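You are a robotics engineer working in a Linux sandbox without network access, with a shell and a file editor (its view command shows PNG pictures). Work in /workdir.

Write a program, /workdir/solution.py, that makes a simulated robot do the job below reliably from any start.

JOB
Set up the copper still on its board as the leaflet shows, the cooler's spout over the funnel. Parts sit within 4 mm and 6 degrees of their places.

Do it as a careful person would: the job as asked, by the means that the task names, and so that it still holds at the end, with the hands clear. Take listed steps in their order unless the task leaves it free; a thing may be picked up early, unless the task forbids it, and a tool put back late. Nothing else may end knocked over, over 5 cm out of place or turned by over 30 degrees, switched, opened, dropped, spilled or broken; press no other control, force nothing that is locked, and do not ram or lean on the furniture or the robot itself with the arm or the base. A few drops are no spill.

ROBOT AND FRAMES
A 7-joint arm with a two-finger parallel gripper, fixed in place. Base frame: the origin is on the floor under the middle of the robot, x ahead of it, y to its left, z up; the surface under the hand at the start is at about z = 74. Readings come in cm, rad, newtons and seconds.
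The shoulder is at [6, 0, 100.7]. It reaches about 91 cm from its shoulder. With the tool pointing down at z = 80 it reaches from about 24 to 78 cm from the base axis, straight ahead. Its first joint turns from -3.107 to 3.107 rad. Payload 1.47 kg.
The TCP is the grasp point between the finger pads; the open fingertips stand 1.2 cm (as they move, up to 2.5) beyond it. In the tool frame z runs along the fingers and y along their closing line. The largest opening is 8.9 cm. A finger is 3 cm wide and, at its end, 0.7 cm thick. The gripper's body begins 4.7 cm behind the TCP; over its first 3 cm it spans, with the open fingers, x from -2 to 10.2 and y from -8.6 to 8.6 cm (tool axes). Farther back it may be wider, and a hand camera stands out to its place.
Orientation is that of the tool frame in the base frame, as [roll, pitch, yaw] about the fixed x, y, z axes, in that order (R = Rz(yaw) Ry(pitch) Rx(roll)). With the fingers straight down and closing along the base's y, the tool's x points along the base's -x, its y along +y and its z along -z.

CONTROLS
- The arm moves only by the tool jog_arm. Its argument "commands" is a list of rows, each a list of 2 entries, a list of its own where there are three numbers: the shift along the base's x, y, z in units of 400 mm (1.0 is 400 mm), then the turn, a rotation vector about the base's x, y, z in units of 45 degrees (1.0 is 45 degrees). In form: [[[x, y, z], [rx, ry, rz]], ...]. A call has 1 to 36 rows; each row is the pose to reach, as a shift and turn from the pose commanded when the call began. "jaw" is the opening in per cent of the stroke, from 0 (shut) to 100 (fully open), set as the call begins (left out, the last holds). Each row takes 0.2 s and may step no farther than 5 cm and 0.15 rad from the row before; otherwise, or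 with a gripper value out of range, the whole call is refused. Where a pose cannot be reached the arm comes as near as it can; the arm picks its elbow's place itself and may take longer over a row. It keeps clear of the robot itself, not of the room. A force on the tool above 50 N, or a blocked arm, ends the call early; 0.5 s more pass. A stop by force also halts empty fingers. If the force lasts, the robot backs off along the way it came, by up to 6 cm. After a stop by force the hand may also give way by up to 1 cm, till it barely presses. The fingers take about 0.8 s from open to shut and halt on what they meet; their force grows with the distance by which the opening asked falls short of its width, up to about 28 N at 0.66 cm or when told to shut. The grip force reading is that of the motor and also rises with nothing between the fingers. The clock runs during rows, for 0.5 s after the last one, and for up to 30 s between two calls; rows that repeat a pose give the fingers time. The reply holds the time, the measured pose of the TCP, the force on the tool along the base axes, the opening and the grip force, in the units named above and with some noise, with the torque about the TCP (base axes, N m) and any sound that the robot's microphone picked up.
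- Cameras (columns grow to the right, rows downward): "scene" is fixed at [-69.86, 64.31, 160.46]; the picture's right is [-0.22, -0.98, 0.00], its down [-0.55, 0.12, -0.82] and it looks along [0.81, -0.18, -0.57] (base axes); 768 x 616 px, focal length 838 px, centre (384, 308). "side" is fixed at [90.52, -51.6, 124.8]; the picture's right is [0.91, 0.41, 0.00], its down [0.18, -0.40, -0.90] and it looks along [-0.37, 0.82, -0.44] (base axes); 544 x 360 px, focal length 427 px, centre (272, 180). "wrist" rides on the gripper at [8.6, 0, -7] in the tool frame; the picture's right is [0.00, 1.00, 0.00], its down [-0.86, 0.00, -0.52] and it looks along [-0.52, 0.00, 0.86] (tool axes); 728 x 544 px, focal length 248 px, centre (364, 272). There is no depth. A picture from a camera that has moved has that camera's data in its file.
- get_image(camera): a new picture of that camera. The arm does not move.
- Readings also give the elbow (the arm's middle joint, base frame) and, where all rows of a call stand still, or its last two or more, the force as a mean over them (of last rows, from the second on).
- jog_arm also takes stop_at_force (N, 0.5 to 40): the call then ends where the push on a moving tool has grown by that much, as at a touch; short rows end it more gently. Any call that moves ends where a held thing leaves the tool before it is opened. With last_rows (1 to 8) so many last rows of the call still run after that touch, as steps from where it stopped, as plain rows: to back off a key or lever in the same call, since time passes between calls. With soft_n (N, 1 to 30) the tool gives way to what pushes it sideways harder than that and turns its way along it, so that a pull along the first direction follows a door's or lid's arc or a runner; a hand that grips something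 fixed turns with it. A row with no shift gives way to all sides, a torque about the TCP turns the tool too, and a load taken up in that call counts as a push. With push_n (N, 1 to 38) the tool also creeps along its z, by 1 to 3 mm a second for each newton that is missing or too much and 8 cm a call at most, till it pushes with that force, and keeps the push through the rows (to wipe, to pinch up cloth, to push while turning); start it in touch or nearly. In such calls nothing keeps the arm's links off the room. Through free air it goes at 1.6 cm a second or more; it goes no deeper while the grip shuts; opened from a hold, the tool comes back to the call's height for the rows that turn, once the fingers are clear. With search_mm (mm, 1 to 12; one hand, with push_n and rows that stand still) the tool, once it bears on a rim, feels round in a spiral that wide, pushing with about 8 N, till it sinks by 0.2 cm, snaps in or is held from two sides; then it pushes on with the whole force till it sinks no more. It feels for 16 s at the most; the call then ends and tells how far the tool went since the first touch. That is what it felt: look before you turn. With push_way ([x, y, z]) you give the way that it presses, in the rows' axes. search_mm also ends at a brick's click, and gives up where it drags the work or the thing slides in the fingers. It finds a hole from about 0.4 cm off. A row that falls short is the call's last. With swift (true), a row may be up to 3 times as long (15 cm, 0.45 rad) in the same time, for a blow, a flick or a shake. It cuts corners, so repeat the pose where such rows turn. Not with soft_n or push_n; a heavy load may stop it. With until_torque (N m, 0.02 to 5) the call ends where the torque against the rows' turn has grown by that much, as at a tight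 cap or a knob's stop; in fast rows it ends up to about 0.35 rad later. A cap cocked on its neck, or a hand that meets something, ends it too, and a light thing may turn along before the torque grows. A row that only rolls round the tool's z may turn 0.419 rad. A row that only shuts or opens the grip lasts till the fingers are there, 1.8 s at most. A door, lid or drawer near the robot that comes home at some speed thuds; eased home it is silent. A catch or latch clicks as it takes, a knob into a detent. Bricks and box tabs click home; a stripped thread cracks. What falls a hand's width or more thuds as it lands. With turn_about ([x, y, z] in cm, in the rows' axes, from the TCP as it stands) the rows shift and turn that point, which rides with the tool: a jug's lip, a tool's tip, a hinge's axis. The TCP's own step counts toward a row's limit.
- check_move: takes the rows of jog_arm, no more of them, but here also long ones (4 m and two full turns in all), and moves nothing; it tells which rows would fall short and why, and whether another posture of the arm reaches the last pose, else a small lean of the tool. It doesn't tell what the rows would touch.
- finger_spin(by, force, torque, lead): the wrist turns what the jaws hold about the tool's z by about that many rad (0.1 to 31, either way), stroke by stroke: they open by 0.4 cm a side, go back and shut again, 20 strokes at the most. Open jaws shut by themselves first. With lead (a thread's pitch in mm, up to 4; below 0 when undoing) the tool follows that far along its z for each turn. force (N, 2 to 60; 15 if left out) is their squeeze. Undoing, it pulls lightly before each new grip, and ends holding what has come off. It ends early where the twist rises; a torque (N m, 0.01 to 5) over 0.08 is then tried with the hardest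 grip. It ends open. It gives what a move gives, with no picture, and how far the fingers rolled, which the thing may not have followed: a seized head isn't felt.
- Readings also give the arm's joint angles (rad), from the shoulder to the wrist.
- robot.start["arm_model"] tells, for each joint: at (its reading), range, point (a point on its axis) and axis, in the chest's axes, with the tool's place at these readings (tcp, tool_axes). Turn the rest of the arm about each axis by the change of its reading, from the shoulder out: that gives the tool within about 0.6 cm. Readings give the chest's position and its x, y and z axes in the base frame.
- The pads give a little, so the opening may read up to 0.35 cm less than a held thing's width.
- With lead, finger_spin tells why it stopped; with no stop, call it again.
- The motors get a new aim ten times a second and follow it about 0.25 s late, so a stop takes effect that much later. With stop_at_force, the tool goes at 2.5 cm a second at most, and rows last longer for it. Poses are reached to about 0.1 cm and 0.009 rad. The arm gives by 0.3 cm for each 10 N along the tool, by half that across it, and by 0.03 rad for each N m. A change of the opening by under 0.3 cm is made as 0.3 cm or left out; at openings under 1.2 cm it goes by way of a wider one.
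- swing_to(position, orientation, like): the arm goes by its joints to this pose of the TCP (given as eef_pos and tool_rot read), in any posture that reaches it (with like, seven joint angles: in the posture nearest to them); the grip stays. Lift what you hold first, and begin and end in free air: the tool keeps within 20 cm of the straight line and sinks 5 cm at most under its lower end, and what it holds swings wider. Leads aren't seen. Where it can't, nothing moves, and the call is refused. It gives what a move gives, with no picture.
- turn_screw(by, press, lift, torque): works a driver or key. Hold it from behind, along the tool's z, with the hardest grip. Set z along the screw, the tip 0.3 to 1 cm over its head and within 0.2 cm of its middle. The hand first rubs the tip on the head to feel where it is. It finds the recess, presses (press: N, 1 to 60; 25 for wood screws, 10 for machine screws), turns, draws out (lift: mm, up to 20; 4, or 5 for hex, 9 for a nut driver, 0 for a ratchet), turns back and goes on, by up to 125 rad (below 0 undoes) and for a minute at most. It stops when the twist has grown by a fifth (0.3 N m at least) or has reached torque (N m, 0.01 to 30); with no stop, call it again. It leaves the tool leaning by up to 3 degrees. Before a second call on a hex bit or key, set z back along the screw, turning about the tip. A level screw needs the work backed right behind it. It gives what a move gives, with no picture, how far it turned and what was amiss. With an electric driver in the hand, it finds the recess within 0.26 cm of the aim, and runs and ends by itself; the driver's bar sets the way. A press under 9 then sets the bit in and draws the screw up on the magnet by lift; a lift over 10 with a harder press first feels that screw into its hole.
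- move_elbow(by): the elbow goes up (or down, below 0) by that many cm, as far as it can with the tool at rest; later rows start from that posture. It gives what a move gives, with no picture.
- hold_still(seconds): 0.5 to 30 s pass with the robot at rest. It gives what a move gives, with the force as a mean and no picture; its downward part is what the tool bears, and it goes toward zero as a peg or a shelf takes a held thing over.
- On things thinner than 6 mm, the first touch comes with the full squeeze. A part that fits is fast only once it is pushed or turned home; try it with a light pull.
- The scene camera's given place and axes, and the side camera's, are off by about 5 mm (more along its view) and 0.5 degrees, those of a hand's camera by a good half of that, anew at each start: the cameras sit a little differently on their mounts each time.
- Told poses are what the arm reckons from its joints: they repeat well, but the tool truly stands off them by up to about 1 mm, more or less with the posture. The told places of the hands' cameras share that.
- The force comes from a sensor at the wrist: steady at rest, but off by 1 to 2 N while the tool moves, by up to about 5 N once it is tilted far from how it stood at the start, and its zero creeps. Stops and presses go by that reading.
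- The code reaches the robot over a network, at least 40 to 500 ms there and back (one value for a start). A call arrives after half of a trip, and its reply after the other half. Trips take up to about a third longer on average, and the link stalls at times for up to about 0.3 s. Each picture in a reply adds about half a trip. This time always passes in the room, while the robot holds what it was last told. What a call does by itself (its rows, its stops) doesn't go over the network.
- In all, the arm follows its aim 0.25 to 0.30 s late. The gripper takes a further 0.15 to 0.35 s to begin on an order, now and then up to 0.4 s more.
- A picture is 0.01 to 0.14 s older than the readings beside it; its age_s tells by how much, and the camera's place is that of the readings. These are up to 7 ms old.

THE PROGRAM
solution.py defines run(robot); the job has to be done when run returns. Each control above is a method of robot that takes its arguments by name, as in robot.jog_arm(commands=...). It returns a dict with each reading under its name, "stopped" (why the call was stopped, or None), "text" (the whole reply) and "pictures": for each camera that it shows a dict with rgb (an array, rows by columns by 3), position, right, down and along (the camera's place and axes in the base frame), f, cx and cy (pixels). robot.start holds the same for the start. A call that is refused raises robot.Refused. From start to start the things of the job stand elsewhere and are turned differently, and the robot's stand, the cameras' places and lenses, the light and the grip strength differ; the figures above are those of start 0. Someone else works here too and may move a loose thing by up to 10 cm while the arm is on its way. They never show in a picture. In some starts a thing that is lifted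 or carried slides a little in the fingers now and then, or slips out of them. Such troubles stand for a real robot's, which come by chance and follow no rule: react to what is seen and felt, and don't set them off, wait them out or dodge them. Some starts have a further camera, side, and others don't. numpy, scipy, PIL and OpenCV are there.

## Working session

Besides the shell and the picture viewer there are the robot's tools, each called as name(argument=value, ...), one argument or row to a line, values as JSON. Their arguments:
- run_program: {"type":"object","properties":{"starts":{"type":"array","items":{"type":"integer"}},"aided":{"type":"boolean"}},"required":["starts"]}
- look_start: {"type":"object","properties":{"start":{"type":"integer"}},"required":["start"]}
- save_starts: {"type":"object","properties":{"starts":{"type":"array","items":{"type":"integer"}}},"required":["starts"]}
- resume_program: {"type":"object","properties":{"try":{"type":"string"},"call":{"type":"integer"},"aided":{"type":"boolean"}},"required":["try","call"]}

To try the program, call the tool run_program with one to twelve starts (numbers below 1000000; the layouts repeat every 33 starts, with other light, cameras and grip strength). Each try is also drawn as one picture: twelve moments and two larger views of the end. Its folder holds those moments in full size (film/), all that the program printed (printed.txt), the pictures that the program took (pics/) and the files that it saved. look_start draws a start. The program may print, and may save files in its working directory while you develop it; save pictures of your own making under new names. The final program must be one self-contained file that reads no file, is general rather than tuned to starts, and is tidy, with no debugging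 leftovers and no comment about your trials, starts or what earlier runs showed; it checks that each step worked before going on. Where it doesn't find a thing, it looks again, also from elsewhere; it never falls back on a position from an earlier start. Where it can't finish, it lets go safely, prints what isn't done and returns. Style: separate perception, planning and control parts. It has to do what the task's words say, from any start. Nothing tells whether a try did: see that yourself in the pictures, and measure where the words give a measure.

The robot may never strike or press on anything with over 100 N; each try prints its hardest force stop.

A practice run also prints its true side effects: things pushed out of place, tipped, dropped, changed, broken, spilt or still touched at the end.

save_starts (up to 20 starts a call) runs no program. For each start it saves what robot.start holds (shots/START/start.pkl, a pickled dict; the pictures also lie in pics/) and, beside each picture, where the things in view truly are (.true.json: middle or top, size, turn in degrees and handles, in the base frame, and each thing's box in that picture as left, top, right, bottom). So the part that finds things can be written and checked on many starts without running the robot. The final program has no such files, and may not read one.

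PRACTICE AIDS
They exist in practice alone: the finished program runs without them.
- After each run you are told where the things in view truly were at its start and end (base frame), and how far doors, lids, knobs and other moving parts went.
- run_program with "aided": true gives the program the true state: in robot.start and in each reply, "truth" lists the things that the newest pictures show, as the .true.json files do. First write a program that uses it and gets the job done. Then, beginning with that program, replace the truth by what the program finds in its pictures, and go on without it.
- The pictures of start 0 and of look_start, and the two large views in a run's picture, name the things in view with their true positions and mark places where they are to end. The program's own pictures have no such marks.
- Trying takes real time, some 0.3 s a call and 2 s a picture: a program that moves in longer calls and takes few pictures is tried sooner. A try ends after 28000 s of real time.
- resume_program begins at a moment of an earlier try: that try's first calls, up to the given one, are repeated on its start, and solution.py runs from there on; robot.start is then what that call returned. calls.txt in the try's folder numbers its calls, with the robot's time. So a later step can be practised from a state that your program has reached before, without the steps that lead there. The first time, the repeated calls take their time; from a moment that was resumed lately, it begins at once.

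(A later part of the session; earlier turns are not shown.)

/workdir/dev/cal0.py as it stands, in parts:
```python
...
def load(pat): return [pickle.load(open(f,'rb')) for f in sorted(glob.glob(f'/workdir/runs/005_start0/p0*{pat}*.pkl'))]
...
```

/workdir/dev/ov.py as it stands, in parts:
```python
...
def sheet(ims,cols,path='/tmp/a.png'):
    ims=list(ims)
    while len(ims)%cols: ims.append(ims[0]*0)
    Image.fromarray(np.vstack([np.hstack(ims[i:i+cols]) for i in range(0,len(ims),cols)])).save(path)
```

```bash
cd /workdir && cat src/a_head.py src/b_shapes.py src/c_hand.py
```

```text
"""Sets up the copper still on its board, in the order of the leaflet.

Lengths are in cm and angles in rad. A pose is a 4 x 4 matrix; a part's own frame has its
origin in the middle of its foot and z along its axis. The file has five sections: geometry,
the parts, perception, planning and control.
"""
from dataclasses import dataclass, field

import cv2
import numpy as np
from scipy.ndimage import maximum_filter
from scipy.spatial.transform import Rotation

# ======================================================================================
# Geometry
# ======================================================================================

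UP = np.array([0.0, 0.0, 1.0])
BENCH = 74.0


def rot_x(a):
    c, s = np.cos(a), np.sin(a)
    return np.array([[1, 0, 0], [0, c, -s], [0, s, c]])


def rot_y(a):
    c, s = np.cos(a), np.sin(a)
    return np.array([[c, 0, s], [0, 1, 0], [-s, 0, c]])


def rot_z(a):
    c, s = np.cos(a), np.sin(a)
    return np.array([[c, -s, 0], [s, c, 0], [0, 0, 1]])


def rot_of(vector):
    return cv2.Rodrigues(np.asarray(vector, float))[0]


def vector_of(rotation):
    return Rotation.from_matrix(rotation).as_rotvec()


def pose(place=(0, 0, 0), rotation=None):
    result = np.eye(4)
    result[:3, 3] = place
    if rotation is not None:
        result[:3, :3] = rotation
    return result


def inverse(frame):
    back = frame[:3, :3].T
    return pose(-back @ frame[:3, 3], back)


def apply(frame, points):
    return np.asarray(points, float) @ frame[:3, :3].T + frame[:3, 3]


def shifted(frame, by):
    return pose(frame[:3, 3] + by, frame[:3, :3])


def turned(frame, rotation, pivot):
    """The frame after a turn about a point, both given in the outer frame."""
    return pose(pivot + rotation @ (frame[:3, 3] - pivot), rotation @ frame[:3, :3])


def unit(vectors):
    return vectors / np.maximum(np.linalg.norm(vectors, axis=-1, keepdims=True), 1e-9)


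def wrap(angle, period=2 * np.pi):
    return (angle + period / 2) % period - period / 2


def heading(vector):
    return float(np.arctan2(vector[1], vector[0]))


def yaw_of(frame):
    return heading(frame[:3, 0])


def lean_of(frame):
    return float(np.arccos(np.clip(frame[2, 2], -1, 1)))


def rotation_between(a, b):
    axis = np.cross(a, b)
    return rot_of(unit(axis) * np.arctan2(np.linalg.norm(axis), a @ b))


def spread(count):
    """Evenly spaced fractions strictly between 0 and 1."""
    count = max(1, int(round(count)))
    return (np.arange(count) + 0.5) / count


def circle(radius, height, count):
    a = 2 * np.pi * spread(count)
    return np.c_[radius * np.cos(a), radius * np.sin(a), np.full(len(a), height)]


class Lathe:
    """A turned solid. Its profile runs up the outside and back down the inside.

    A profile point is (radius, height, colour of the face that follows[, 'edge']).
    """

    CELL = 0.02

    def __init__(self, profile, at=(0, 0, 0), outlined=True, opaque=True):
        self.rz = np.array([p[:2] for p in profile], float)
        self.colours = [p[2] for p in profile]
        self.creases = [p[:2] for p in profile if len(p) > 3]
        self.at = np.array(at, float)
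        self.outlined, self.opaque = outlined, opaque
        self.steps = np.roll(self.rz, -1, 0) - self.rz
        self.normals = unit(self.steps[:, ::-1] * [1, -1])
        raster = np.zeros((self.rz.max(0)[::-1] / self.CELL).astype(int) + 4, np.uint8)
        cv2.fillPoly(raster, [np.round((self.rz / self.CELL + [0, 1]) * 16).astype(np.int32)], 1, shift=4)
        self.raster = cv2.erode(raster, np.ones((3, 3), np.uint8)) > 0

    def contains(self, points):
        p = points - self.at
        col = (np.hypot(p[..., 0], p[..., 1]) / self.CELL + 0.5).astype(int)
        row = (p[..., 2] / self.CELL + 1.5).astype(int)
        rows, cols = self.raster.shape
        return self.raster[np.clip(row, 0, rows - 1), np.minimum(col, cols - 1)]

    def edges(self, eye, spacing):
        points, tangents = [np.zeros((0, 3))], [np.zeros((0, 3))]
        for radius, height in self.creases:
            ring = circle(radius, height, max(8, 2 * np.pi * radius / spacing))
            points.append(ring)
            tangents.append(np.c_[-ring[:, 1], ring[:, 0], 0 * ring[:, 0]] / radius)
        if self.outlined:
            p, t = self._contour(eye - self.at, spacing)
            points.append(p)
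            tangents.append(t)
        return np.vstack(points) + self.at, np.vstack(tangents)

    def _contour(self, eye, spacing):
        """Where the line of sight grazes the rounded outside."""
        top = int(np.argmax(self.rz[:, 1]))
        faces = [i for i in range(top) if self.steps[i, 1] > 0.05]
        normals = self.normals[faces]
        ends = []
        for k, i in enumerate(faces):
            pair = []
            for j in (k - 1, k + 1):
                smooth = 0 <= j < len(faces) and abs(faces[j] - i) == 1 and normals[j] @ normals[k] > 0.85
                pair.append(unit(normals[j] + normals[k]) if smooth else normals[k])
            ends.append(pair)
        share = np.linspace(0, 1, 25)[None, :, None]
        ends = np.array(ends)
        normal = ends[:, :1] * (1 - share) + ends[:, 1:] * share
        r, z = np.moveaxis(self.rz[faces][:, None] + self.steps[faces][:, None] * share, -1, 0)
        cosine = (normal[..., 0] * r - normal[..., 1] * (eye[2] - z)) / (
            normal[..., 0] * max(np.hypot(eye[0], eye[1]), 1e-3))
        grazed = np.abs(cosine) < 1
        points, tangents = [], []
        for side in (-1, 1):
            a = heading(eye) + side * np.arccos(np.clip(cosine, -1, 1))
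            curve = np.stack([r * np.cos(a), r * np.sin(a), z], -1)
            length = np.linalg.norm(np.diff(curve, axis=1), axis=-1) * (grazed[:, 1:] & grazed[:, :-1])
            count = np.floor(np.cumsum(length) / spacing + 0.5)
            chosen = (np.diff(count, prepend=0) > 0).reshape(length.shape)
            outward = np.stack([normal[..., 0] * np.cos(a), normal[..., 0] * np.sin(a), normal[..., 1]], -1)
            points.append(curve[:, 1:][chosen])
            tangents.append(unit(np.cross(outward[:, 1:][chosen], points[-1] - eye)))
        return np.vstack(points), np.vstack(tangents)

    def skin(self, spacing):
        for start, step, normal, colour in zip(self.rz, self.steps, self.normals, self.colours):
            if colour:
                for share in spread(np.linalg.norm(step) / spacing):
                    radius, height = start + share * step
                    ring = circle(radius, height, max(3, 2 * np.pi * radius / spacing))
                    yield ring + self.at, ring * [1, 1, 0] / radius * normal[0] + UP * normal[1], colour


class Tube:
    """A round tube along a line of points."""

    opaque = False

    def __init__(self, line, radius, colour):
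        self.line, self.radius, self.colour = np.array(line, float), radius, colour

    def _axis(self, spacing):
        steps = np.diff(self.line, axis=0)
        run = np.r_[0, np.cumsum(np.linalg.norm(steps, axis=1))]
        at = spread(run[-1] / spacing) * run[-1]
        index = np.searchsorted(run, at) - 1
        along = unit(steps)[index]
        return self.line[index] + along * (at - run[index])[:, None], along

    def edges(self, eye, spacing):
        axis, along = self._axis(spacing)
        side = self.radius * unit(np.cross(along, axis - eye))
        return np.vstack([axis + side, axis - side]), np.vstack([along, along])

    def skin(self, spacing):
        axis, along = self._axis(spacing)
        first = unit(np.cross(along, [0.01, 1, 0.01]))
        for normal in (first, -first, np.cross(along, first), -np.cross(along, first)):
            yield axis + self.radius * normal, normal, self.colour


class Block:
    """A box, given by two opposite corners."""

    opaque = True

    def __init__(self, low, high, colour, top_edges_only=False):
        self.low, self.high, self.colour = np.array(low, float), np.array(high, float), colour
        self.top_edges_only = top_edges_only

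    def contains(self, points):
        return ((points > self.low + 0.02) & (points < self.high - 0.02)).all(-1)

    def edges(self, eye, spacing):
        points, tangents = [], []
        size = self.high - self.low
        for axis in range(3):
            for corner in ((0, 0), (0, 1), (1, 0), (1, 1)):
                if self.top_edges_only and (axis == 2 or corner[1] == 0):
                    continue
                share = spread(size[axis] / spacing)
                points.append(self.low + size * np.insert(np.tile(np.array(corner, float), (len(share), 1)), axis, share, 1))
                tangents.append(np.tile(np.eye(3)[axis], (len(share), 1)))
        return np.vstack(points), np.vstack(tangents)

    def skin(self, spacing):
        size = self.high - self.low
        for axis in range(3):
            grid = np.meshgrid(*[spread(size[k] / spacing) for k in range(3) if k != axis])
            flat = np.stack(grid, -1).reshape(-1, 2)
            for side in (0, 1):
                points = self.low + size * np.insert(flat, axis, side, 1)
                yield points, np.tile(np.eye(3)[axis] * (2 * side - 1), (len(points), 1)), self.colour


class Shape:
    """The solids of one thing, and what an eye sees of them."""

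    def __init__(self, *solids):
        self.solids = solids
        self._skins = {}
        points = self.skin(0.5)[0]
        self.middle = (points.min(0) + points.max(0)) / 2
        self.size = float(np.linalg.norm(points - self.middle, axis=1).max()) + 0.2

    def skin(self, spacing):
        """Points spread over the surface, with their normals and colour names."""
        if spacing not in self._skins:
            patches = [patch for solid in self.solids for patch in solid.skin(spacing)]
            self._skins[spacing] = (np.vstack([p[0] for p in patches]), np.vstack([p[1] for p in patches]),
                                    np.concatenate([[p[2]] * len(p[0]) for p in patches]))
        return self._skins[spacing]

    def hides(self, points, eye, step=0.12):
        """For each point, whether the shape lies between it and the eye."""
        sight = unit(eye - points)
        closest = ((self.middle - points) * sight).sum(1)
        miss = np.linalg.norm(points + closest[:, None] * sight - self.middle, axis=1)
        near = np.flatnonzero((miss < self.size) & (closest > -self.size))
        hidden = np.zeros(len(points), bool)
        if len(near):
            first = np.maximum(closest[near] - self.size, 0.1)
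            run = first[:, None] + np.arange(0, 2 * self.size, max(step, self.size / 60))
            probes = points[near, None] + run[..., None] * sight[near, None]
            for solid in self.solids:
                if solid.opaque:
                    hidden[near] |= solid.contains(probes).any(1)
        return hidden

    def outline(self, eye, spacing):
        """The visible edge points and their tangents."""
        found = [solid.edges(eye, spacing) for solid in self.solids]
        points, tangents = np.vstack([f[0] for f in found]), np.vstack([f[1] for f in found])
        seen = ~self.hides(points, eye)
        return points[seen], tangents[seen]

    def faces(self, eye, spacing):
        """The visible skin points and their colour names."""
        points, normals, colours = self.skin(spacing)
        facing = (normals * unit(eye - points)).sum(1)
        chosen = np.flatnonzero(facing > 0.1 + 0.9 * (np.arange(len(points)) * 0.618 % 1) ** 2)
        chosen = chosen[~self.hides(points[chosen], eye, 0.2)]
        return points[chosen], colours[chosen]


# ======================================================================================
# The parts
# ======================================================================================

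E = 'edge'


def board_ring(along, inner, outer):
    return Lathe([(inner - 0.15, 1.6, None), (outer, 1.6, None), (outer, 2.2, 'brass', E), (inner, 2.2, None, E)],
                 at=(along, 0, 0), outlined=False)


SHAPES = {
    'board': Shape(Block((-20, -7.5, 0), (20, 7.5, 1.55), 'wood', top_edges_only=True),
                   board_ring(-12.5, 5.85, 6.2), board_ring(-12.5, 2.75, 3.1),
                   board_ring(7.0, 4.2, 4.58), board_ring(15.7, 2.75, 3.1)),
    'burner': Shape(Lathe([
        (0, 0, 'brass'), (2.5, 0, 'brass', E), (2.5, 2.5, 'brass'), (2.45, 2.75, 'brass'), (2.25, 3.05, 'brass'),
        (1.7, 3.45, 'brass'), (1.2, 3.65, 'brass'), (1.2, 4.2, 'brass', E), (0.9, 4.2, None, E), (0.7, 3.8, None),
        (0.7, 2.5, None), (0, 2.5, None)])),
    'wick': Shape(Lathe([
        (0, 0, 'brass'), (0.6, 0, 'brass', E), (0.6, 1.4, 'brass'), (1.1, 1.4, 'brass', E), (1.1, 2.4, 'brass', E),
        (0.42, 2.6, 'white', E), (0.45, 3.3, 'white', E), (0.32, 3.5, 'white', E), (0, 3.5, None)])),
    'stand': Shape(
        Lathe([(4.88, 0, None, E), (5.6, 0, 'iron', E), (5.6, 0.6, 'iron', E), (4.88, 0.6, 'iron', E)], outlined=False),
        Lathe([(4.0, 7.2, None, E), (5.6, 7.2, 'iron', E), (5.6, 7.8, 'iron', E), (4.15, 7.8, 'iron', E), (4.0, 7.6, 'iron')],
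              outlined=False)),
    'dish': Shape(Lathe([
        (0, 0, 'clay'), (3.9, 0, 'clay'), (3.9, 0.6, 'clay'), (5.6, 0.6, 'clay'), (5.8, 0.9, 'clay'), (5.8, 2.0, 'clay', E),
        (5.37, 2.0, 'clay', E), (4.7, 1.0, 'clay', E), (0, 1.0, None)])),
    'pot': Shape(Lathe([
        (0, 0, 'copper'), (4.2, 0, 'copper'), (5.27, 1.3, 'copper'), (5.8, 2.9, 'copper'), (5.8, 3.5, 'copper'), (5.6, 4.45, 'copper'),
        (4.6, 6.0, 'copper'), (2.9, 7.1, 'copper', E), (2.9, 8.4, 'copper', E), (2.65, 8.4, 'lining', E),
        (2.55, 6.9, 'lining'), (0, 6.9, None)])),
    'column': Shape(Lathe([
        (1.97, 0, 'copper'), (2.3, 0, 'copper', E), (2.5, 0.3, 'copper'), (2.5, 1.1, 'copper'), (2.9, 1.15, 'copper', E),
        (2.9, 5.8, 'copper', E), (2.65, 5.8, 'lining', E), (2.55, 1.65, 'lining'), (1.97, 1.65, 'lining')])),
    'basket': Shape(Lathe([
        (0, 0, 'steel'), (2.45, 0, 'steel', E), (2.45, 2.65, 'lavender', E), (0.3, 2.65, 'steel'), (0.3, 4.55, 'steel'),
        (0.7, 4.6, 'steel', E), (0.7, 5.8, 'steel', E), (0.5, 6.0, 'steel', E), (0, 6.0, None)])),
    'helmet': Shape(Lathe([
        (0, 0, 'copper'), (2.35, 0, 'copper', E), (2.5, 0.3, 'copper'), (2.5, 1.1, 'copper'), (2.88, 1.1, 'copper'),
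        (2.88, 1.65, 'copper'), (3.42, 2.5, 'copper'), (3.6, 3.25, 'copper'), (3.37, 4.1, 'copper'), (2.55, 5.05, 'copper'),
        (1.15, 5.9, 'copper', E), (1.15, 7.4, 'copper', E), (0.9, 7.4, 'lining', E), (0.72, 7.0, 'lining'),
        (0.72, 5.45, 'lining'), (0, 5.45, None)])),
    'flask': Shape(Lathe([
        (0, 0, 'glass'), (2.3, 0, 'glass'), (2.5, 0.3, 'glass'), (2.52, 0.8, 'lavender', E), (2.52, 2.2, 'glass', E),
        (2.4, 2.9, 'glass'), (1.2, 4.3, 'glass'), (1.2, 5.6, 'glass', E), (0.9, 5.6, 'glass', E), (0.9, 4.3, 'glass'),
        (0, 4.3, None)])),
    'funnel': Shape(Lathe([
        (0.4, 0, 'white'), (0.82, 0, 'white', E), (0.82, 1.5, None), (1.2, 1.5, 'white'), (2.2, 3.0, 'white', E), (2.2, 3.8, 'white', E),
        (1.88, 3.8, 'white', E), (1.88, 3.2, 'white'), (0.45, 1.55, None)])),
    'pedestal': Shape(Lathe([
        (0, 0, 'beech'), (4.0, 0, 'beech', E), (4.0, 1.0, 'beech', E), (2.4, 1.8, 'beech'), (2.1, 2.2, 'beech'),
        (2.1, 7.0, 'beech'), (2.5, 7.4, 'beech'), (4.0, 8.1, 'beech', E), (4.0, 9.2, 'beech', E), (3.22, 9.2, 'beech', E),
        (2.92, 8.5, 'beech'), (0, 8.5, None)])),
    'bucket': Shape(
        Lathe([(0, 0, 'copper'), (2.8, 0, 'copper'), (2.8, 0.6, 'copper'), (3.96, 0.68, 'copper', E),
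               (4.6, 8.6, 'copper', E), (4.28, 8.6, 'lining', E), (3.65, 1.0, 'lining'), (0, 1.0, None)]),
        Tube([(4.1, 0, 2.2), (8.2, 0, 2.15), (8.8, 0, 1.5), (8.75, 0, 0.5)], 0.35, 'brass')),
    'coil': Shape(
        Lathe([(0, 0, 'copper'), (3.55, 0, 'copper', E), (3.55, 0.4, 'copper', E), (0, 0.4, None)], outlined=False),
        Lathe([(2.25, 0.5, None), (3.0, 0.5, 'copper'), (3.0, 6.3, 'copper'), (2.25, 6.3, 'copper')], outlined=False),
        Lathe([(0, 0.4, None), (0.5, 0.4, 'copper'), (0.5, 9.2, None), (1.15, 9.7, 'brass', E), (1.15, 11.6, 'brass', E),
               (0.9, 11.6, 'brass', E), (0.72, 11.2, None), (0.72, 9.8, None), (0, 9.8, None)])),
    'pipe': Shape(
        Tube([(-8.7, 0, 8.87), (-3.5, 0, 10.6), (4.2, 0, 8.92), (8.7, 0, 6.45), (9.73, 0, 4.5), (9.75, 0, 1.7)], 0.6, 'copper'),
        Lathe([(0, 7.0, None), (1.15, 7.0, 'brass'), (1.15, 7.3, 'brass', E), (1.0, 7.3, 'brass'), (1.0, 10.6, 'brass', E),
               (0.55, 10.6, None, E), (0.5, 9.0, None), (0, 9.0, None)], at=(-9.75, 0, 0)),
        Lathe([(0, 1.2, None), (1.15, 1.2, 'brass', E), (1.15, 1.65, 'brass', E), (0, 1.65, None)], at=(9.75, 0, 0), outlined=False)),
    'thermometer': Shape(Lathe([
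        (0, 0, 'steel'), (0.38, 0, 'steel'), (0.38, 1.6, 'steel'), (0.75, 1.6, 'steel'), (0.75, 2.4, 'steel'),
        (1.6, 2.4, 'steel', E), (1.6, 3.5, 'steel', E), (1.42, 3.53, 'white', E), (0, 3.53, None)])),
}


# The hand, in the tool frame.

FULL_OPENING = 8.88
CAMERA_PLACE = np.array([8.6, 0.0, -7.0])


def fingertip(opening):
    """How far beyond the TCP the fingers end; they swing on links as they close."""
    return float(np.sqrt(5.5 ** 2 - (opening / 2 - 0.9) ** 2) - 3.0)


def prism(half_width, outline):
    """The corners of a plate whose outline is given in the tool's y and z."""
    return np.array([(x, y, z) for x in (-half_width, half_width) for y, z in outline])


def finger_solids(opening):
    """Both fingers and their links, each solid as a set of corners."""
    y, z = opening / 2, fingertip(opening)
    finger = prism(1.5, [(y, z), (y + 0.7, z), (y + 1.25, z - 3.6), (y, z - 3.6)])
    link = prism(1.5, [(y - 0.1, z - 3.6), (y + 1.7, z - 3.7), (y + 4.2, z - 6.6), (y + 4.2, z - 8.0),
                       (4.0, -9.5), (1.0, -7.0), (max(y - 1.2, 0), z - 4.8)])
    return [solid * [1, side, 1] for side in (-1, 1) for solid in (finger, link)]
```

```bash
cd /workdir && cat src/d_see.py dev/ex.py dev/ov.py dev/g.py solution.py
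```

```text
# ======================================================================================
# Perception
# ======================================================================================

ORIENTATIONS = 8


class Mount:
    """How a camera truly sits, as a correction in its own axes to where it is said to be."""

    def __init__(self):
        self.error = np.zeros(6)

    def matrix(self):
        return pose(self.error[:3], rot_of(self.error[3:]))


class Picture:
    """One camera picture. `tool` and `opening` are given for the camera on the hand."""

    def __init__(self, raw, mount, tool=None, opening=None):
        self.rgb = np.asarray(raw['rgb'], np.uint8)
        self.told = pose(raw['position'], np.c_[raw['right'], raw['down'], raw['along']])
        self.focal = float(raw['f'])
        self.centre = np.array([raw['cx'], raw['cy']]) - 0.5
        self.mount, self.tool = mount, tool
        self.usable = np.zeros(self.rgb.shape[:2], np.uint8)
        self.usable[3:-3, 3:-3] = 1
        if tool is not None:
            self._mask_hand(opening)
        self.smooth = cv2.GaussianBlur(self.rgb.astype(np.float32), (0, 0), 0.7)
        self._gradients()
        self._cache = {}

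    @property
    def frame(self):
        return self.told @ self.mount.matrix()

    @property
    def eye(self):
        return self.frame[:3, 3]

    def project(self, points):
        local = apply(inverse(self.frame), points)
        return self.centre + self.focal * local[..., :2] / np.maximum(local[..., 2:], 0.5)

    def flow(self, points):
        """Pixels moved per cm that each point moves, as (point, picture axis, room axis)."""
        frame = self.frame
        local = apply(inverse(frame), points)
        depth = np.maximum(local[:, 2], 0.5)[:, None, None]
        return self.focal / depth * (frame[:3, :2].T - local[:, :2, None] / depth * frame[:3, 2])

    def pixels(self, uv):
        """Flat indices of the pixels at uv; what lies outside gets a pixel of the unusable border."""
        rows, cols = self.usable.shape
        return (np.clip(uv[..., 1] + 0.5, 0, rows - 1).astype(np.int32) * cols
                + np.clip(uv[..., 0] + 0.5, 0, cols - 1).astype(np.int32))

    def shows(self, points):
        return self.usable.ravel()[self.pixels(self.project(points))] > 0

    def _mask_hand(self, opening):
        hand = np.zeros_like(self.usable)
        body = prism(2.4, [(-5.1, -4.7), (5.1, -4.7), (5.1, -7.5), (-5.1, -7.5)])
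        for corners in finger_solids(opening) + [body]:
            uv = np.round(self.project(apply(self.tool, corners))).astype(np.int32)
            cv2.fillConvexPoly(hand, cv2.convexHull(uv), 1)
        self.usable[cv2.dilate(hand, np.ones((9, 9), np.uint8)) > 0] = 0

    def _gradients(self):
        gx, gy = (cv2.Sobel(self.smooth, -1, *d, ksize=3) / 8 for d in ((1, 0), (0, 1)))
        self.tensor = np.dstack([(gx * gx).sum(2), (gx * gy).sum(2), (gy * gy).sum(2)])
        energy = np.sqrt(self.tensor[::3, ::3, 0] + self.tensor[::3, ::3, 2])
        self.grain = max(float(np.percentile(energy[self.usable[::3, ::3] > 0], 30)), 0.7)

    def edge_strength(self, tensor, normal):
        """From 0 to 1: how clearly the gradients show an edge with this normal."""
        nx, ny = normal[..., 0], normal[..., 1]
        across = tensor[..., 0] * nx * nx + 2 * tensor[..., 1] * nx * ny + tensor[..., 2] * ny * ny
        along = tensor[..., 0] + tensor[..., 2] - across
        clear = np.sqrt(np.maximum(across, 0)) - 1.5 * np.sqrt(np.maximum(along, 0)) - 0.3 * self.grain
        clear = np.maximum(clear, 0)
        return clear / (clear + 2.5 * self.grain)

    def edge_maps(self, slack):
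        """Edge strength for each orientation, widened by `slack` pixels."""
        if ('edges', slack) not in self._cache:
            maps = []
            for a in np.arange(ORIENTATIONS) * np.pi / ORIENTATIONS:
                strength = self.edge_strength(self.tensor, np.array([np.cos(a), np.sin(a)], np.float32))
                strength = (255 * strength * self.usable).astype(np.uint8)
                if slack:
                    disc = cv2.getStructuringElement(cv2.MORPH_ELLIPSE, (2 * slack + 1,) * 2)
                    strength = cv2.blur(cv2.dilate(strength, disc), (3, 3))
                maps.append(strength.ravel())
            self._cache['edges', slack] = np.array(maps)
        return self._cache['edges', slack]


def visible_edges(picture, shape, frame, blockers=(), pixels_apart=3.0):
    """A thing's edge points that the picture shows, with their normals in the picture."""
    eye = picture.eye
    distance = np.linalg.norm(apply(frame, shape.middle) - eye)
    spacing = max(pixels_apart * distance / picture.focal, shape.size / 40)
    points, tangents = shape.outline(apply(inverse(frame), eye), spacing)
    points, tangents = apply(frame, points), tangents @ frame[:3, :3].T
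    keep = picture.shows(points)
    for other, other_frame in blockers:
        back = inverse(other_frame)
        keep[keep] = ~other.hides(apply(back, points[keep]), apply(back, eye))
    points, tangents = points[keep], tangents[keep]
    along = unit(np.einsum('nij,nj->ni', picture.flow(points), tangents))
    return points, along[:, ::-1] * [1, -1]


def match_edges(picture, points, normals, reach):
    """For each point, the offset in pixels to the likeliest edge along its normal, and its strength."""
    if not len(points):
        return np.zeros(0), np.zeros(0)
    run = np.arange(-reach - 0.5, reach + 0.6, 0.5)
    uv = (picture.project(points)[:, None] + run[None, :, None] * normals[:, None]).astype(np.float32)
    tensor = cv2.remap(picture.tensor, uv[..., 0], uv[..., 1], cv2.INTER_CUBIC)
    nx, ny = normals[:, :1], normals[:, 1:]
    slope = np.sqrt(np.maximum(tensor[..., 0] * nx * nx + 2 * tensor[..., 1] * nx * ny + tensor[..., 2] * ny * ny, 0))
    strength = picture.edge_strength(tensor, normals[:, None])[:, 1:-1]
    peak = (slope[:, 1:-1] >= slope[:, 2:]) & (slope[:, 1:-1] > slope[:, :-2])
    best = np.argmax(strength * peak * np.exp(-(run[1:-1] / reach) ** 2), axis=1)
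    rows = np.arange(len(points))
    before, at, after = (slope[rows, best + k] for k in range(3))
    fraction = np.clip((after - before) / np.maximum(2 * (2 * at - before - after), 1e-6), -0.5, 0.5)
    return run[best + 1] + 0.5 * fraction, (strength * peak)[rows, best]


@dataclass
class Sighting:
    """A fitted pose. `support` is the share of the visible edges that were found where they belong."""
    frame: np.ndarray
    support: float
    count: int
    doubt: np.ndarray = None


def edge_terms(picture, shape, frame, blockers, reach):
    """Matched edge points, their pull (pixels per cm), their offsets and their weights."""
    points, normals = visible_edges(picture, shape, frame, blockers)
    offsets, strength = match_edges(picture, points, normals, reach)
    pull = np.einsum('ni,nij->nj', normals, picture.flow(points))
    return points, pull, offsets, strength


def robust_weights(offsets, strength, reach):
    return strength ** 2 / (1 + (offsets / (0.3 * reach)) ** 2)


def refine(shape, frame, pictures, freedom, blockers=(), axes=np.eye(3), reaches=(3, 3, 2, 2, 1.5, 1.5)):
    """Fits a pose to the edges in the pictures.

    `freedom` tells how far it may shift along and turn about the given axes.
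    """
    freedom = np.maximum(np.asarray(freedom, float), 1e-5)
    pivot = apply(frame, shape.middle)
    moved = np.zeros(6)
    for reach in reaches:
        terms = [edge_terms(picture, shape, frame, blockers, reach) for picture in pictures]
        points, pull, offsets, strength = (np.concatenate(t) for t in zip(*terms))
        jacobian = np.c_[pull @ axes, np.cross(points - pivot, pull) @ axes]
        step = np.zeros(6)
        for _ in range(4):
            weights = robust_weights(offsets - jacobian @ step, strength, reach)
            normal = (jacobian.T * weights) @ jacobian + np.diag(freedom ** -2.0)
            step = np.linalg.solve(normal, (jacobian.T * weights) @ offsets - moved / freedom ** 2)
        moved += step
        frame = shifted(turned(frame, rot_of(axes @ step[3:]), pivot), axes @ step[:3])
        pivot = pivot + axes @ step[:3]
    found = (strength > 0.3) & (np.abs(offsets - jacobian @ step) < 1.0)
    return Sighting(frame, float(found.sum() / max(len(found), 20)), len(found), np.sqrt(np.diag(np.linalg.inv(normal))))


def edge_scores(shape, frame, pictures, shifts, blockers=(), slack=0):
    """For each shift of the pose, the summed edge strength under its outline; and the number of points."""
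    total, count = np.zeros(len(shifts)), 0
    for picture in pictures:
        points, normals = visible_edges(picture, shape, frame, blockers, 3.0 + slack)
        bins = np.round(np.arctan2(normals[:, 1], normals[:, 0]) * ORIENTATIONS / np.pi).astype(int) % ORIENTATIONS
        uv = picture.project(points[None] + shifts[:, None])
        total += picture.edge_maps(slack)[bins, picture.pixels(uv)].sum(1) / 255
        count += len(points)
    return total, count


def grid(*axes):
    return np.stack(np.meshgrid(*axes, indexing='ij'), -1).reshape(-1, len(axes))


def steps(reach, step):
    count = int(round(reach / step))
    return np.arange(-count, count + 1) * step
import numpy as np, pickle, time
from scipy.spatial.transform import Rotation as Rot
CAM_T=np.array([8.6,0,-7.]); CAM_ALONG=np.array([-0.5159,0,0.8567])
def Rz(a): c,s=np.cos(a),np.sin(a); return np.array([[c,-s,0],[s,c,0],[0,0,1.]])
def Ry(a): c,s=np.cos(a),np.sin(a); return np.array([[c,0,s],[0,1.,0],[-s,0,c]])
def Rx(a): c,s=np.cos(a),np.sin(a); return np.array([[1.,0,0],[0,c,-s],[0,s,c]])
DOWN=np.diag([1.,-1,-1])
def ori(az,tilt=0,roll=0):
    "camera outward; tool z leaning toward az by tilt; roll about tool z"
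    return Rz(az)@Ry(-tilt)@DOWN@Rz(roll)
SH=np.array([6,0,100.7])
OFF=np.array([[0,0,0],[0,0,0],[0,0,29.3],[5.25,0,0],[-7.75,0,34.25],[0,0,0],[-7.6,0,9.7]])
LO=np.array([-3.054,-2.024,-3.054,-0.052,-3.054,-1.658,-3.054]);HI=np.array([3.054,2.059,3.054,3.159,3.054,3.106,3.054])
def fk(q):
    R=np.eye(3);p=SH.copy();P=[];A=[]
    for i in range(7):
        p=p+R@OFF[i];P.append(p);A.append(R[:,1 if i%2 else 2]);R=R@(Ry(q[i]) if i%2 else Rz(q[i]))
    return p+15*R[:,2],R@np.diag([-1.,-1,1]),np.array(P),np.array(A)
def ik(p,R,q0=None):
    az=np.arctan2(p[1],p[0]-6)
    if q0 is None:
        q=np.array([az,0.4,0,1.4,0,1.2,0]);_,R0,_,_=fk(q)
        M=R0.T@R;q[6]=np.arctan2(M[1,0]-M[0,1],M[0,0]+M[1,1])
    else: q=np.array(q0,float)
    idx=[0,1,3,4,5,6]
    for it in range(60):
        t,Rt,P,A=fk(q)
        e=np.r_[(p-t)/30,Rot.from_matrix(R@Rt.T).as_rotvec()]
        if np.linalg.norm(e)<1e-4: return q
        J=np.r_[np.cross(A,t-P).T/30,A.T][:,idx]
        dq=J.T@np.linalg.solve(J@J.T+1e-3*np.eye(6),e)
        q[idx]+=dq/max(1,np.abs(dq).max()/0.4)
        q=np.clip(q,np.maximum(LO,[-9,-9,-9,0.45,-9,-9,-9]),HI)
    return None
class Arm:
    def __init__(s,robot):
        s.r=robot; s.last=robot.start; s.n=0
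    @property
    def p(s): return np.array(s.last['eef_pos'])
    @property
    def q(s): return np.array(s.last['joint angles'])
    @property
    def R(s): return Rot.from_euler('xyz',s.last['tool_rot']).as_matrix()
    def rows(s,p,R,step=4.5,astep=0.14):
        d=np.array(p)-s.p; rv=Rot.from_matrix(R@s.R.T).as_rotvec()
        n=max(1,int(np.ceil(max(np.linalg.norm(d)/step,np.linalg.norm(rv)/astep))))
        return [[list(d*k/n/40),list(rv*k/n/(np.pi/4))] for k in range(1,n+1)]
    def go(s,p,R=None,step=4.5,astep=0.14,**kw):
        R=s.R if R is None else R
        while True:
            rows=s.rows(p,R,step,astep)
            s.last=s.r.jog_arm(commands=rows[:36],**kw)
            if len(rows)<=36 or s.last['stopped']: break
        e=np.linalg.norm(s.p-p)
        if e>0.3 or s.last['stopped']: print('go',np.round(p,1),'err',round(e,2),s.last['stopped'],s.q)
        return s.last
    def swing(s,p,R):
        q=ik(np.array(p,float),R)
        if q is None: print('no ik',p); return None
        try:
            s.last=s.r.swing_to(position=[float(x) for x in p],orientation=list(Rot.from_matrix(R).as_euler('xyz')),like=[float(x) for x in q])
        except s.r.Refused as e:
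            print('refused',e); return None
        print('swing',np.round(q,2),s.q,np.round(s.p-p,2))
        return s.last
    def jaw(s,w,n=1):
        s.last=s.r.jog_arm(commands=[[[0,0,0],[0,0,0]]]*n,jaw=w);return s.last
    def pic(s,cam='wrist',tag=''):
        r=s.r.get_image(camera=cam); p=r['pictures'][cam]
        p=dict(p);p['tcp']=s.p;p['R']=s.R;p['q']=s.q;p['opening']=s.last['opening'];p['truth']=r.get('truth')
        pickle.dump(p,open(f'p{s.n:03d}_{tag}.pkl','wb'));s.n+=1
        return p
    def look(s,target,R,dist):
        c=np.array(target)-dist*(R@CAM_ALONG)
        return c-R@CAM_T
import sys;sys.path.insert(0,'/workdir/dev')
from g import *
from crops import virt,gamma
import cv2
def loadsrc(*names):
    ns={'__name__':'main'}
    import types
    m=types.ModuleType('main');sys.modules['main']=m
    for n in names: exec(compile(open(f'/workdir/src/{n}.py').read(),n,'exec'),m.__dict__)
    return m
def overlay(m,p,shape,frame,half=None,N=480,c=None):
    c=m.apply(frame,shape.middle) if c is None else c
    q=virt(p,c,half or shape.size*1.05,N);im=gamma(q['rgb'],0.7).copy()
    P,_=shape.outline(m.apply(m.inverse(frame),p['position']),shape.size/22)
    for u,v in proj(q,m.apply(frame,P)): cv2.circle(im,(int(u*16),int(v*16)),14,(0,255,0),-1,cv2.LINE_AA,4)
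    return im
def sheet(ims,cols,path='/tmp/a.png'):
    ims=list(ims)
    while len(ims)%cols: ims.append(ims[0]*0)
    Image.fromarray(np.vstack([np.hstack(ims[i:i+cols]) for i in range(0,len(ims),cols)])).save(path)
import json,pickle,numpy as np,glob,os
from PIL import Image
def loadpic(path):
    p=json.load(open(path.replace('.png','.json')))
    p={k:(np.array(v) if isinstance(v,list) else v) for k,v in p.items()}
    p['rgb']=np.array(Image.open(path).convert('RGB'))
    return p
def ray(p,u,v):
    d=p['along']+p['right']*(u-p['cx'])/p['f']+p['down']*(v-p['cy'])/p['f']
    return d/np.linalg.norm(d)
def proj(p,X):
    d=np.asarray(X,float)-p['position']
    z=d@p['along']
    return np.stack([p['cx']+p['f']*(d@p['right'])/z,p['cy']+p['f']*(d@p['down'])/z],-1)
def tri(obs):
    A=np.zeros((3,3));b=np.zeros(3)
    for p,u,v in obs:
        d=ray(p,u,v);M=np.eye(3)-np.outer(d,d);A+=M;b+=M@p['position']
    return np.linalg.solve(A,b)
def onz(p,u,v,z):
    d=ray(p,u,v);return p['position']+d*(z-p['position'][2])/d[2]
def truth(s):
    T={}
    for f in glob.glob(f'/workdir/shots/{s}/pics/000_*.true.json'):
        for t in json.load(open(f))['things']: T[t['name']]=t
    return T
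import sys,os,time
sys.path.insert(0,'/workdir/dev')
from ex import *
def run(robot):
    a=Arm(robot)
    T={t['name']:t for t in robot.start['truth']}
    pickle.dump(robot.start,open('start.pkl','wb'))
    def at(az,r,z): return np.array([6+r*np.cos(az),r*np.sin(az),z])
    a.go(np.r_[a.p[:2],max(a.p[2],106)])
    az0=np.arctan2(a.p[1],a.p[0]-6)
    a.swing(at(az0,48,106),ori(az0,0.5))
    azs=np.radians([-55,-20,15,50,85])
    if az0>0.26: azs=azs[::-1]
    for az in azs:
        cur=np.arctan2(a.p[1],a.p[0]-6)
        if abs(az-cur)>0.7: a.go(at((az+cur)/2,52,103),ori((az+cur)/2,0.5))
        a.go(at(az,52,103),ori(az,0.5)); a.pic(tag='survey')
    b=np.array(T['still board']['centre']);az=np.arctan2(b[1],b[0]-6);r=min(58,np.hypot(b[0]-6,b[1])-4)
    cur=np.arctan2(a.p[1],a.p[0]-6);a.go(at((az+cur)/2,52,103),ori((az+cur)/2,0.3))
    for roll in (0,2.1,0,-2.1):
        a.go(at(az,r,92),ori(az,0,roll))
        if roll or a.n==5: a.pic(tag='cal')
```

```bash
cd /workdir && ls runs runs/007_start34 runs/005_start0 runs/006_start8 start0 start0/pics; cat dev/crops.py dev/prof.py; python3 -c "
import pickle
s=pickle.load(open('runs/007_start34/start.pkl','rb'))
print(s.keys())
for t in s['truth']: print(t)
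print(s['text'])
"
```

```text
runs:
003_start0
004_start0
005_start0
006_start8
007_start34
007_start37
007_start45
007_start50
007_start51
007_start56
007_start57
007_start58
007_start59
007_start60
007_start63
007_start65

runs/005_start0:
calls.txt
film
film.png
p000_hand100.pkl
p001_hand100.pkl
p002_hand50.pkl
p003_hand50.pkl
p004_hand0.pkl
p005_hand0.pkl
p006_hand100.pkl
p007_hand50.pkl
p008_hand0.pkl
p009_flask85.pkl
p010_flask50.pkl
p011_flask24.pkl
p012_coil85.pkl
p013_coil50.pkl
p014_coil24.pkl
p015_pipe85.pkl
p016_pipe50.pkl
p017_pipe24.pkl
p018_bucket85.pkl
p019_bucket50.pkl
p020_bucket24.pkl
p021_pedestal85.pkl
p022_pedestal50.pkl
p023_pedestal24.pkl
p024_basket85.pkl
p025_basket50.pkl
p026_basket24.pkl
p027_helmet85.pkl
p028_helmet50.pkl
p029_helmet24.pkl
p030_ringB85.pkl
p031_ringB50.pkl
p032_ringB24.pkl
p033_holder85.pkl
p034_holder50.pkl
p035_holder24.pkl
p036_column85.pkl
p037_column50.pkl
p038_column24.pkl
p039_thermometer85.pkl
p040_thermometer50.pkl
p041_thermometer24.pkl
p042_rack85.pkl
p043_rack50.pkl
p044_rack24.pkl
p045_ringA85.pkl
p046_ringA50.pkl
p047_ringA24.pkl
p048_funnel85.pkl
p049_funnel50.pkl
p050_funnel24.pkl
p051_burner85.pkl
p052_burner50.pkl
p053_burner24.pkl
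p054_stand24.pkl
p055_pot85.pkl
p056_pot50.pkl
p057_pot24.pkl
p058_dish85.pkl
p059_dish50.pkl
p060_dish24.pkl
pics
printed.txt
solution.py

runs/006_start8:
calls.txt
film
film.png
p000_stand75.pkl
p001_stand45.pkl
p002_stand25.pkl
p003_dish15.pkl
p004_pot15.pkl
p005_thermometer18.pkl
p006_funnel18.pkl
p007_column15.pkl
p008_helmet15.pkl
p009_flask18.pkl
p010_coil70.pkl
p011_coil20.pkl
p012_bucket15.pkl
p013_pedestal15.pkl
p014_pipe75.pkl
p015_pipe45.pkl
p016_pipe25.pkl
pics
printed.txt
solution.py

runs/007_start34:
calls.txt
film
film.png
p000_survey.pkl
p001_survey.pkl
p002_survey.pkl
p003_survey.pkl
p004_survey.pkl
p005_cal.pkl
p006_cal.pkl
p007_cal.pkl
pics
printed.txt
solution.py
start.pkl

start0:
pics

start0/pics:
000_scene.json
000_scene.png
000_side.json
000_side.png
000_wrist.json
000_wrist.png
import sys;sys.path.insert(0,'/workdir/dev')
from g import *
import cv2
def virt(p,c,half,N=400):
    "virtual upright view centred on c, half-width in cm"
    d=c-p['position'];D=np.linalg.norm(d);d=d/D
    r=np.cross(d,[0,0,1.]);r/=np.linalg.norm(r);dn=np.cross(d,r)
    u,v=np.meshgrid(np.linspace(-half,half,N),np.linspace(-half,half,N))
    m=proj(p,c+u[...,None]*r+v[...,None]*dn).astype(np.float32)
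    q=dict(position=p['position'],right=r,down=dn,along=d,f=D*(N-1)/(2*half),cx=(N-1)/2,cy=(N-1)/2)
    q['rgb']=cv2.remap(p['rgb'],m[...,0],m[...,1],cv2.INTER_CUBIC)
    return q
def gamma(im,g=0.75): return (255*(im/255.)**g).astype(np.uint8)
if __name__=='__main__':
    names=sys.argv[1:]
    T=truth(0);T['cooling coil']['centre']=[50.3,5.9,79.8]
    rows=[]
    for n in names:
        t=[t for k,t in T.items() if k.endswith(n)][0]
        row=[]
        for f in sorted(glob.glob(f'/workdir/runs/005_start0/p0*_{n}*.pkl')):
            p=pickle.load(open(f,'rb'))
            row.append(gamma(virt(p,np.array(t['centre']),max(t['size'])*0.68,330)['rgb']))
        while len(row)<3: row.append(row[0]*0)
        rows.append(np.hstack(row))
    if len(rows)%2: rows.append(rows[0]*0)
    Image.fromarray(np.vstack([np.hstack(rows[i:i+2]) for i in range(0,len(rows),2)])).save('/tmp/a.png')
"""refine profile vertices from the two exploration runs"""
from cal8 import *
import cal0,re
m=loadsrc('a_head','b_shapes','c_hand','d_see')
def pics(L,x):
    mt=m.Mount();mt.error=x.copy()
    return [m.Picture(p,mt,m.pose(p['tcp'],p['R']),p['opening']) for p in L if p['rgb'].shape[0]==544],mt
P0,M0=pics(cal0.load('')[12:],np.load('cal0.npy'));P8,M8=pics(load8(),np.load('cal8.npy'))
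KEY={'wick':'holder'}
def c0(n):
    t=[t for k,t in cal0.T.items() if k.endswith(KEY.get(n,n))][0];c=np.array(t['centre'],float);c[2]=t['foot_top_z'][0];y=np.radians(t['yaw'])
    if n=='bucket': c[:2]-=2.3*np.array([np.cos(y),np.sin(y)])
    return m.pose(c+[0.02,-0.13,0],m.rot_z(y))
F0={n:c0(n) for n in m.SHAPES};F8={n:m.shifted(c8(KEY.get(n,n)),[-0.12,0.07,0]) for n in m.SHAPES}
def near(P,F,n,k=6,dm=32):
    c=m.apply(F[n],m.SHAPES[n].middle)
    L=[p for p in P if p.shows(c[None])[0] and np.linalg.norm(p.eye-c)<dm]
    return sorted(L,key=lambda p:np.linalg.norm(p.eye-c))[:k]
def blk(F,n): return [(m.SHAPES[k],F[k]) for k in F if k!=n and k!='board']
def calib(P,F,M):
    names=list(F)
    for reach in (3,2,2,1.5,1.5):
        H=np.zeros((6+3*len(names),)*2);b=np.zeros(len(H));R=[]
        for i,n in enumerate(names):
            for p in near(P,F,n,8):
                pts,pull,off,st=m.edge_terms(p,m.SHAPES[n],F[n],blk(F,n),reach);fr=p.frame
                J=np.c_[-pull@fr[:3,:3],-np.cross(pts-fr[:3,3],pull)@fr[:3,:3],pull[:,:2],np.cross(pts-F[n][:3,3],pull)[:,2]]
                w=m.robust_weights(off,st,reach);ix=np.r_[0:6,6+3*i:9+3*i]
                H[np.ix_(ix,ix)]+=(J.T*w)@J;b[ix]+=(J.T*w)@off;R.append(off[st>0.4])
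        d=np.linalg.solve(H+np.eye(len(H))*10,b);M.error+=d[:6]
        for i,n in enumerate(names): F[n]=m.shifted(m.turned(F[n],m.rot_z(d[8+3*i]*(n in('pipe','bucket','board'))),F[n][:3,3]),[*d[6+3*i:8+3*i],0])
    print(np.round(M.error,4),np.median(abs(np.concatenate(R))))
if __name__=='__main__':
    calib(P0,F0,M0);calib(P8,F8,M8);np.save('cal0.npy',M0.error);np.save('cal8.npy',M8.error)
    for n,sh in m.SHAPES.items():
        D=[]
        for P,F in ((P0,F0),(P8,F8)):
            for p in near(P,F,n):
                s=m.refine(sh,F[n],[p],[.04,.04,.03,0,0,0.005 if n in('pipe','bucket','board') else 0],blk(F,n),reaches=(2,1.5))
                pts,pull,off,st=m.edge_terms(p,sh,s.frame,blk(F,n),2.5)
                D.append((m.apply(m.inverse(s.frame),pts),pull@s.frame[:3,:3],off,st))
        pts,pull,off,st=(np.concatenate(t) for t in zip(*D))
        print(n,len(D))
        for so in sh.solids:
            if isinstance(so,m.Lathe):
                q=pts-so.at;r=np.hypot(q[:,0],q[:,1]);pr=(pull[:,:2]*q[:,:2]).sum(1)/r;out=[]
                used=np.zeros(len(r),bool)
                for cr,cz in so.creases:
                    k=(abs(r-cr)<1e-3)&(abs(q[:,2]-cz)<1e-3);used|=k
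                    if k.sum()<10: continue
                    J=np.c_[pr,pull[:,2]][k];d=np.zeros(2)
                    for _ in range(10):
                        w=m.robust_weights(off[k]-J@d,st[k],2);d=np.linalg.solve((J.T*w)@J+np.eye(2)*100,(J.T*w)@off[k])
                    out.append('E(%.2f,%.2f)%+.2f%+.2f|%d%%'%(cr,cz,*d,100*((st[k]>.3)&(abs(off[k]-J@d)<.8)).mean()))
                for i in range(len(so.rz)):
                    t=((np.c_[r,q[:,2]]-so.rz[i])@so.steps[i])/(so.steps[i]@so.steps[i]);dn=(np.c_[r,q[:,2]]-so.rz[i])@so.normals[i]
                    k=~used&(abs(dn)<1e-3)&(t>0)&(t<1)
                    if k.sum()<8: continue
                    pn=np.c_[pr,pull[:,2]]@so.normals[i];J=np.c_[pn*(1-t),pn*t][k];d=np.zeros(2)
                    for _ in range(10):
                        w=m.robust_weights(off[k]-J@d,st[k],2);d=np.linalg.solve((J.T*w)@J+np.eye(2)*30,(J.T*w)@off[k])
                    out.append('S(%.2f,%.2f)%+.2f%+.2f'%(*so.rz[i],*d))
                print('   ',' '.join(out))
            elif isinstance(so,m.Tube):
                out=[]
                for a,b in zip(so.line[:-1],so.line[1:]):
                    u=b-a;t=(pts-a)@u/(u@u);dv=pts-a-t[:,None]*u;k=(t>0)&(t<1)&(abs(np.linalg.norm(dv,axis=1)-so.radius)<1e-3)
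                    nn=m.unit(np.array([-u[2],0,u[0]]));J=np.c_[(pull@nn)*(1-t),(pull@nn)*t,(pull*dv).sum(1)/so.radius][k];d=np.zeros(3)
                    for _ in range(10):
                        w=m.robust_weights(off[k]-J@d,st[k],2);d=np.linalg.solve((J.T*w)@J+np.eye(3)*30,(J.T*w)@off[k])
                    out.append('T(%.2f,%.2f)%+.2f%+.2f r%+.2f'%(a[0],a[2],*d))
                print('   ',' '.join(out))
dict_keys(['stopped', 'text', 't', 'eef_pos', 'tool_rot', 'force', 'wrist_torque', 'opening', 'grasp_force', 'joint angles', 'elbow', 'chest position', 'chest axes', 'truth', 'pictures', 'arm_model'])
{'name': 'still board', 'centre': [60.0, -20.5, 75.1], 'size': [40.0, 15.0, 2.2], 'yaw': -97.0, 'tilt': 0, 'foot_top_z': [74.0, 76.2]}
{'name': 'spirit burner', 'centre': [43.9, -10.1, 76.1], 'size': [5.0, 5.0, 4.2], 'yaw': 77.0, 'tilt': 0, 'foot_top_z': [74.0, 78.2]}
{'name': 'wick holder', 'centre': [37.7, -15.8, 75.1], 'size': [2.2, 2.2, 3.5], 'yaw': -50.0, 'tilt': 71, 'foot_top_z': [73.3, 77.0]}
{'name': 'iron stand', 'centre': [59.7, 12.1, 77.9], 'size': [11.2, 11.2, 7.8], 'yaw': 5.0, 'tilt': 0, 'foot_top_z': [74.0, 81.8]}
{'name': 'clay heat dish', 'centre': [41.8, 20.5, 75.0], 'size': [11.6, 11.6, 2.0], 'yaw': -101.0, 'tilt': 0, 'foot_top_z': [74.0, 76.0]}
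{'name': 'still pot', 'centre': [39.9, 2.0, 78.2], 'size': [11.6, 11.6, 8.4], 'yaw': 22.0, 'tilt': 0, 'foot_top_z': [74.0, 82.4]}
{'name': 'herb column', 'centre': [41.4, -17.8, 76.9], 'size': [5.8, 5.8, 5.8], 'yaw': -87.0, 'tilt': 0, 'foot_top_z': [74.0, 79.8]}
{'name': 'lavender basket', 'centre': [46.0, -29.4, 77.0], 'size': [4.9, 4.9, 6.0], 'yaw': -91.0, 'tilt': 0, 'foot_top_z': [74.0, 80.0]}
{'name': 'onion helmet', 'centre': [43.9, -37.4, 77.7], 'size': [7.2, 7.2, 7.4], 'yaw': 173.0, 'tilt': 0, 'foot_top_z': [74.0, 81.4]}
{'name': 'collecting flask', 'centre': [35.4, -45.3, 76.8], 'size': [5.0, 5.0, 5.6], 'yaw': -1.0, 'tilt': 0, 'foot_top_z': [74.0, 79.6]}
{'name': 'enamel funnel', 'centre': [35.2, -31.0, 75.9], 'size': [4.4, 4.4, 3.8], 'yaw': 92.0, 'tilt': 0, 'foot_top_z': [74.0, 77.8]}
{'name': 'cooler pedestal', 'centre': [65.1, -57.5, 78.6], 'size': [8.0, 8.0, 9.2], 'yaw': 73.0, 'tilt': 0, 'foot_top_z': [74.0, 83.2]}
{'name': 'cooler bucket', 'centre': [47.1, -55.1, 78.3], 'size': [13.8, 9.2, 8.6], 'yaw': -96.0, 'tilt': 0, 'foot_top_z': [74.0, 82.6]}
{'name': 'cooling coil', 'centre': [35.4, -54.2, 79.8], 'size': [7.1, 7.1, 11.6], 'yaw': -178.0, 'tilt': 0, 'foot_top_z': [74.0, 85.6]}
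{'name': 'swan neck pipe', 'centre': [47.2, -66.0, 80.1], 'size': [21.8, 2.3, 11.3], 'yaw': 180.0, 'tilt': 0, 'foot_top_z': [74.4, 85.7]}
{'name': 'dial thermometer', 'centre': [35.2, -37.3, 75.7], 'size': [3.2, 3.2, 3.5], 'yaw': 104.0, 'tilt': 0, 'foot_top_z': [74.0, 77.5]}
t: 0.0
eef_pos: [28.05, -24.28, 106.92]
tool_rot: [3.141, 0.0, 3.142]
force: [0.0, 0.0, 0.0]
wrist_torque: [0.0, 0.0, 0.0]
opening: 8.87
grasp_force: 0.0
joint angles: [-0.812, -0.513, -0.017, 2.225, -0.009, 1.428, 2.316]
elbow: [-0.8, 7.0, 128.81]
chest position: [-0.01, -0.01, 100.7]
chest axes: [[1.0, 0.0, 0.0], [0.0, 1.0, 0.0], [0.0, 0.0, 1.0]]
```

View /workdir/start0/pics/000_scene.png

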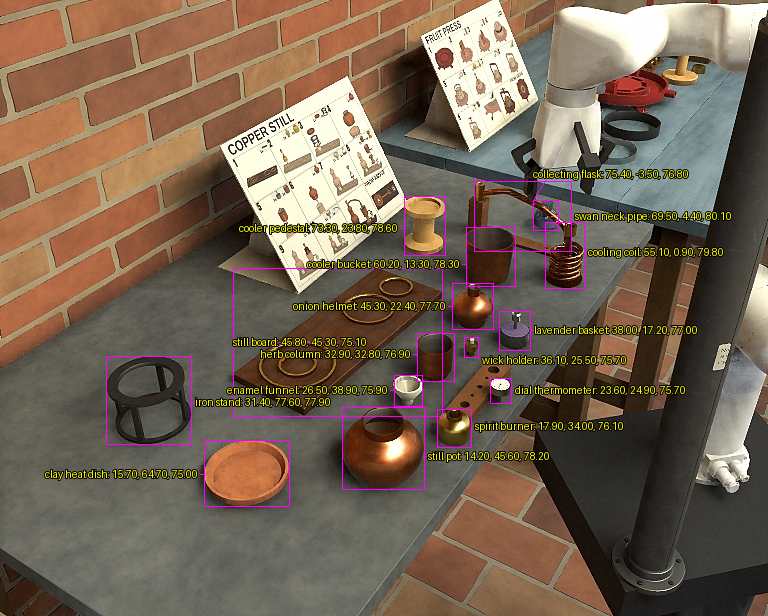

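```bash
cd /workdir && cat > /tmp/v.py <<'E'
import sys;sys.path.insert(0,'/workdir/dev')
from ov import *
ims=[]
for s in (34,50):
    for f in sorted(glob.glob(f'runs/007_start{s}/p00[0-5]*.pkl')):
        p=pickle.load(open(f,'rb'));ims.append(cv2.resize(p['rgb'],None,fx=.75,fy=.75,interpolation=cv2.INTER_AREA))
sheet(ims,3)
E
python3 /tmp/v.py
```

```text
(no output)
```

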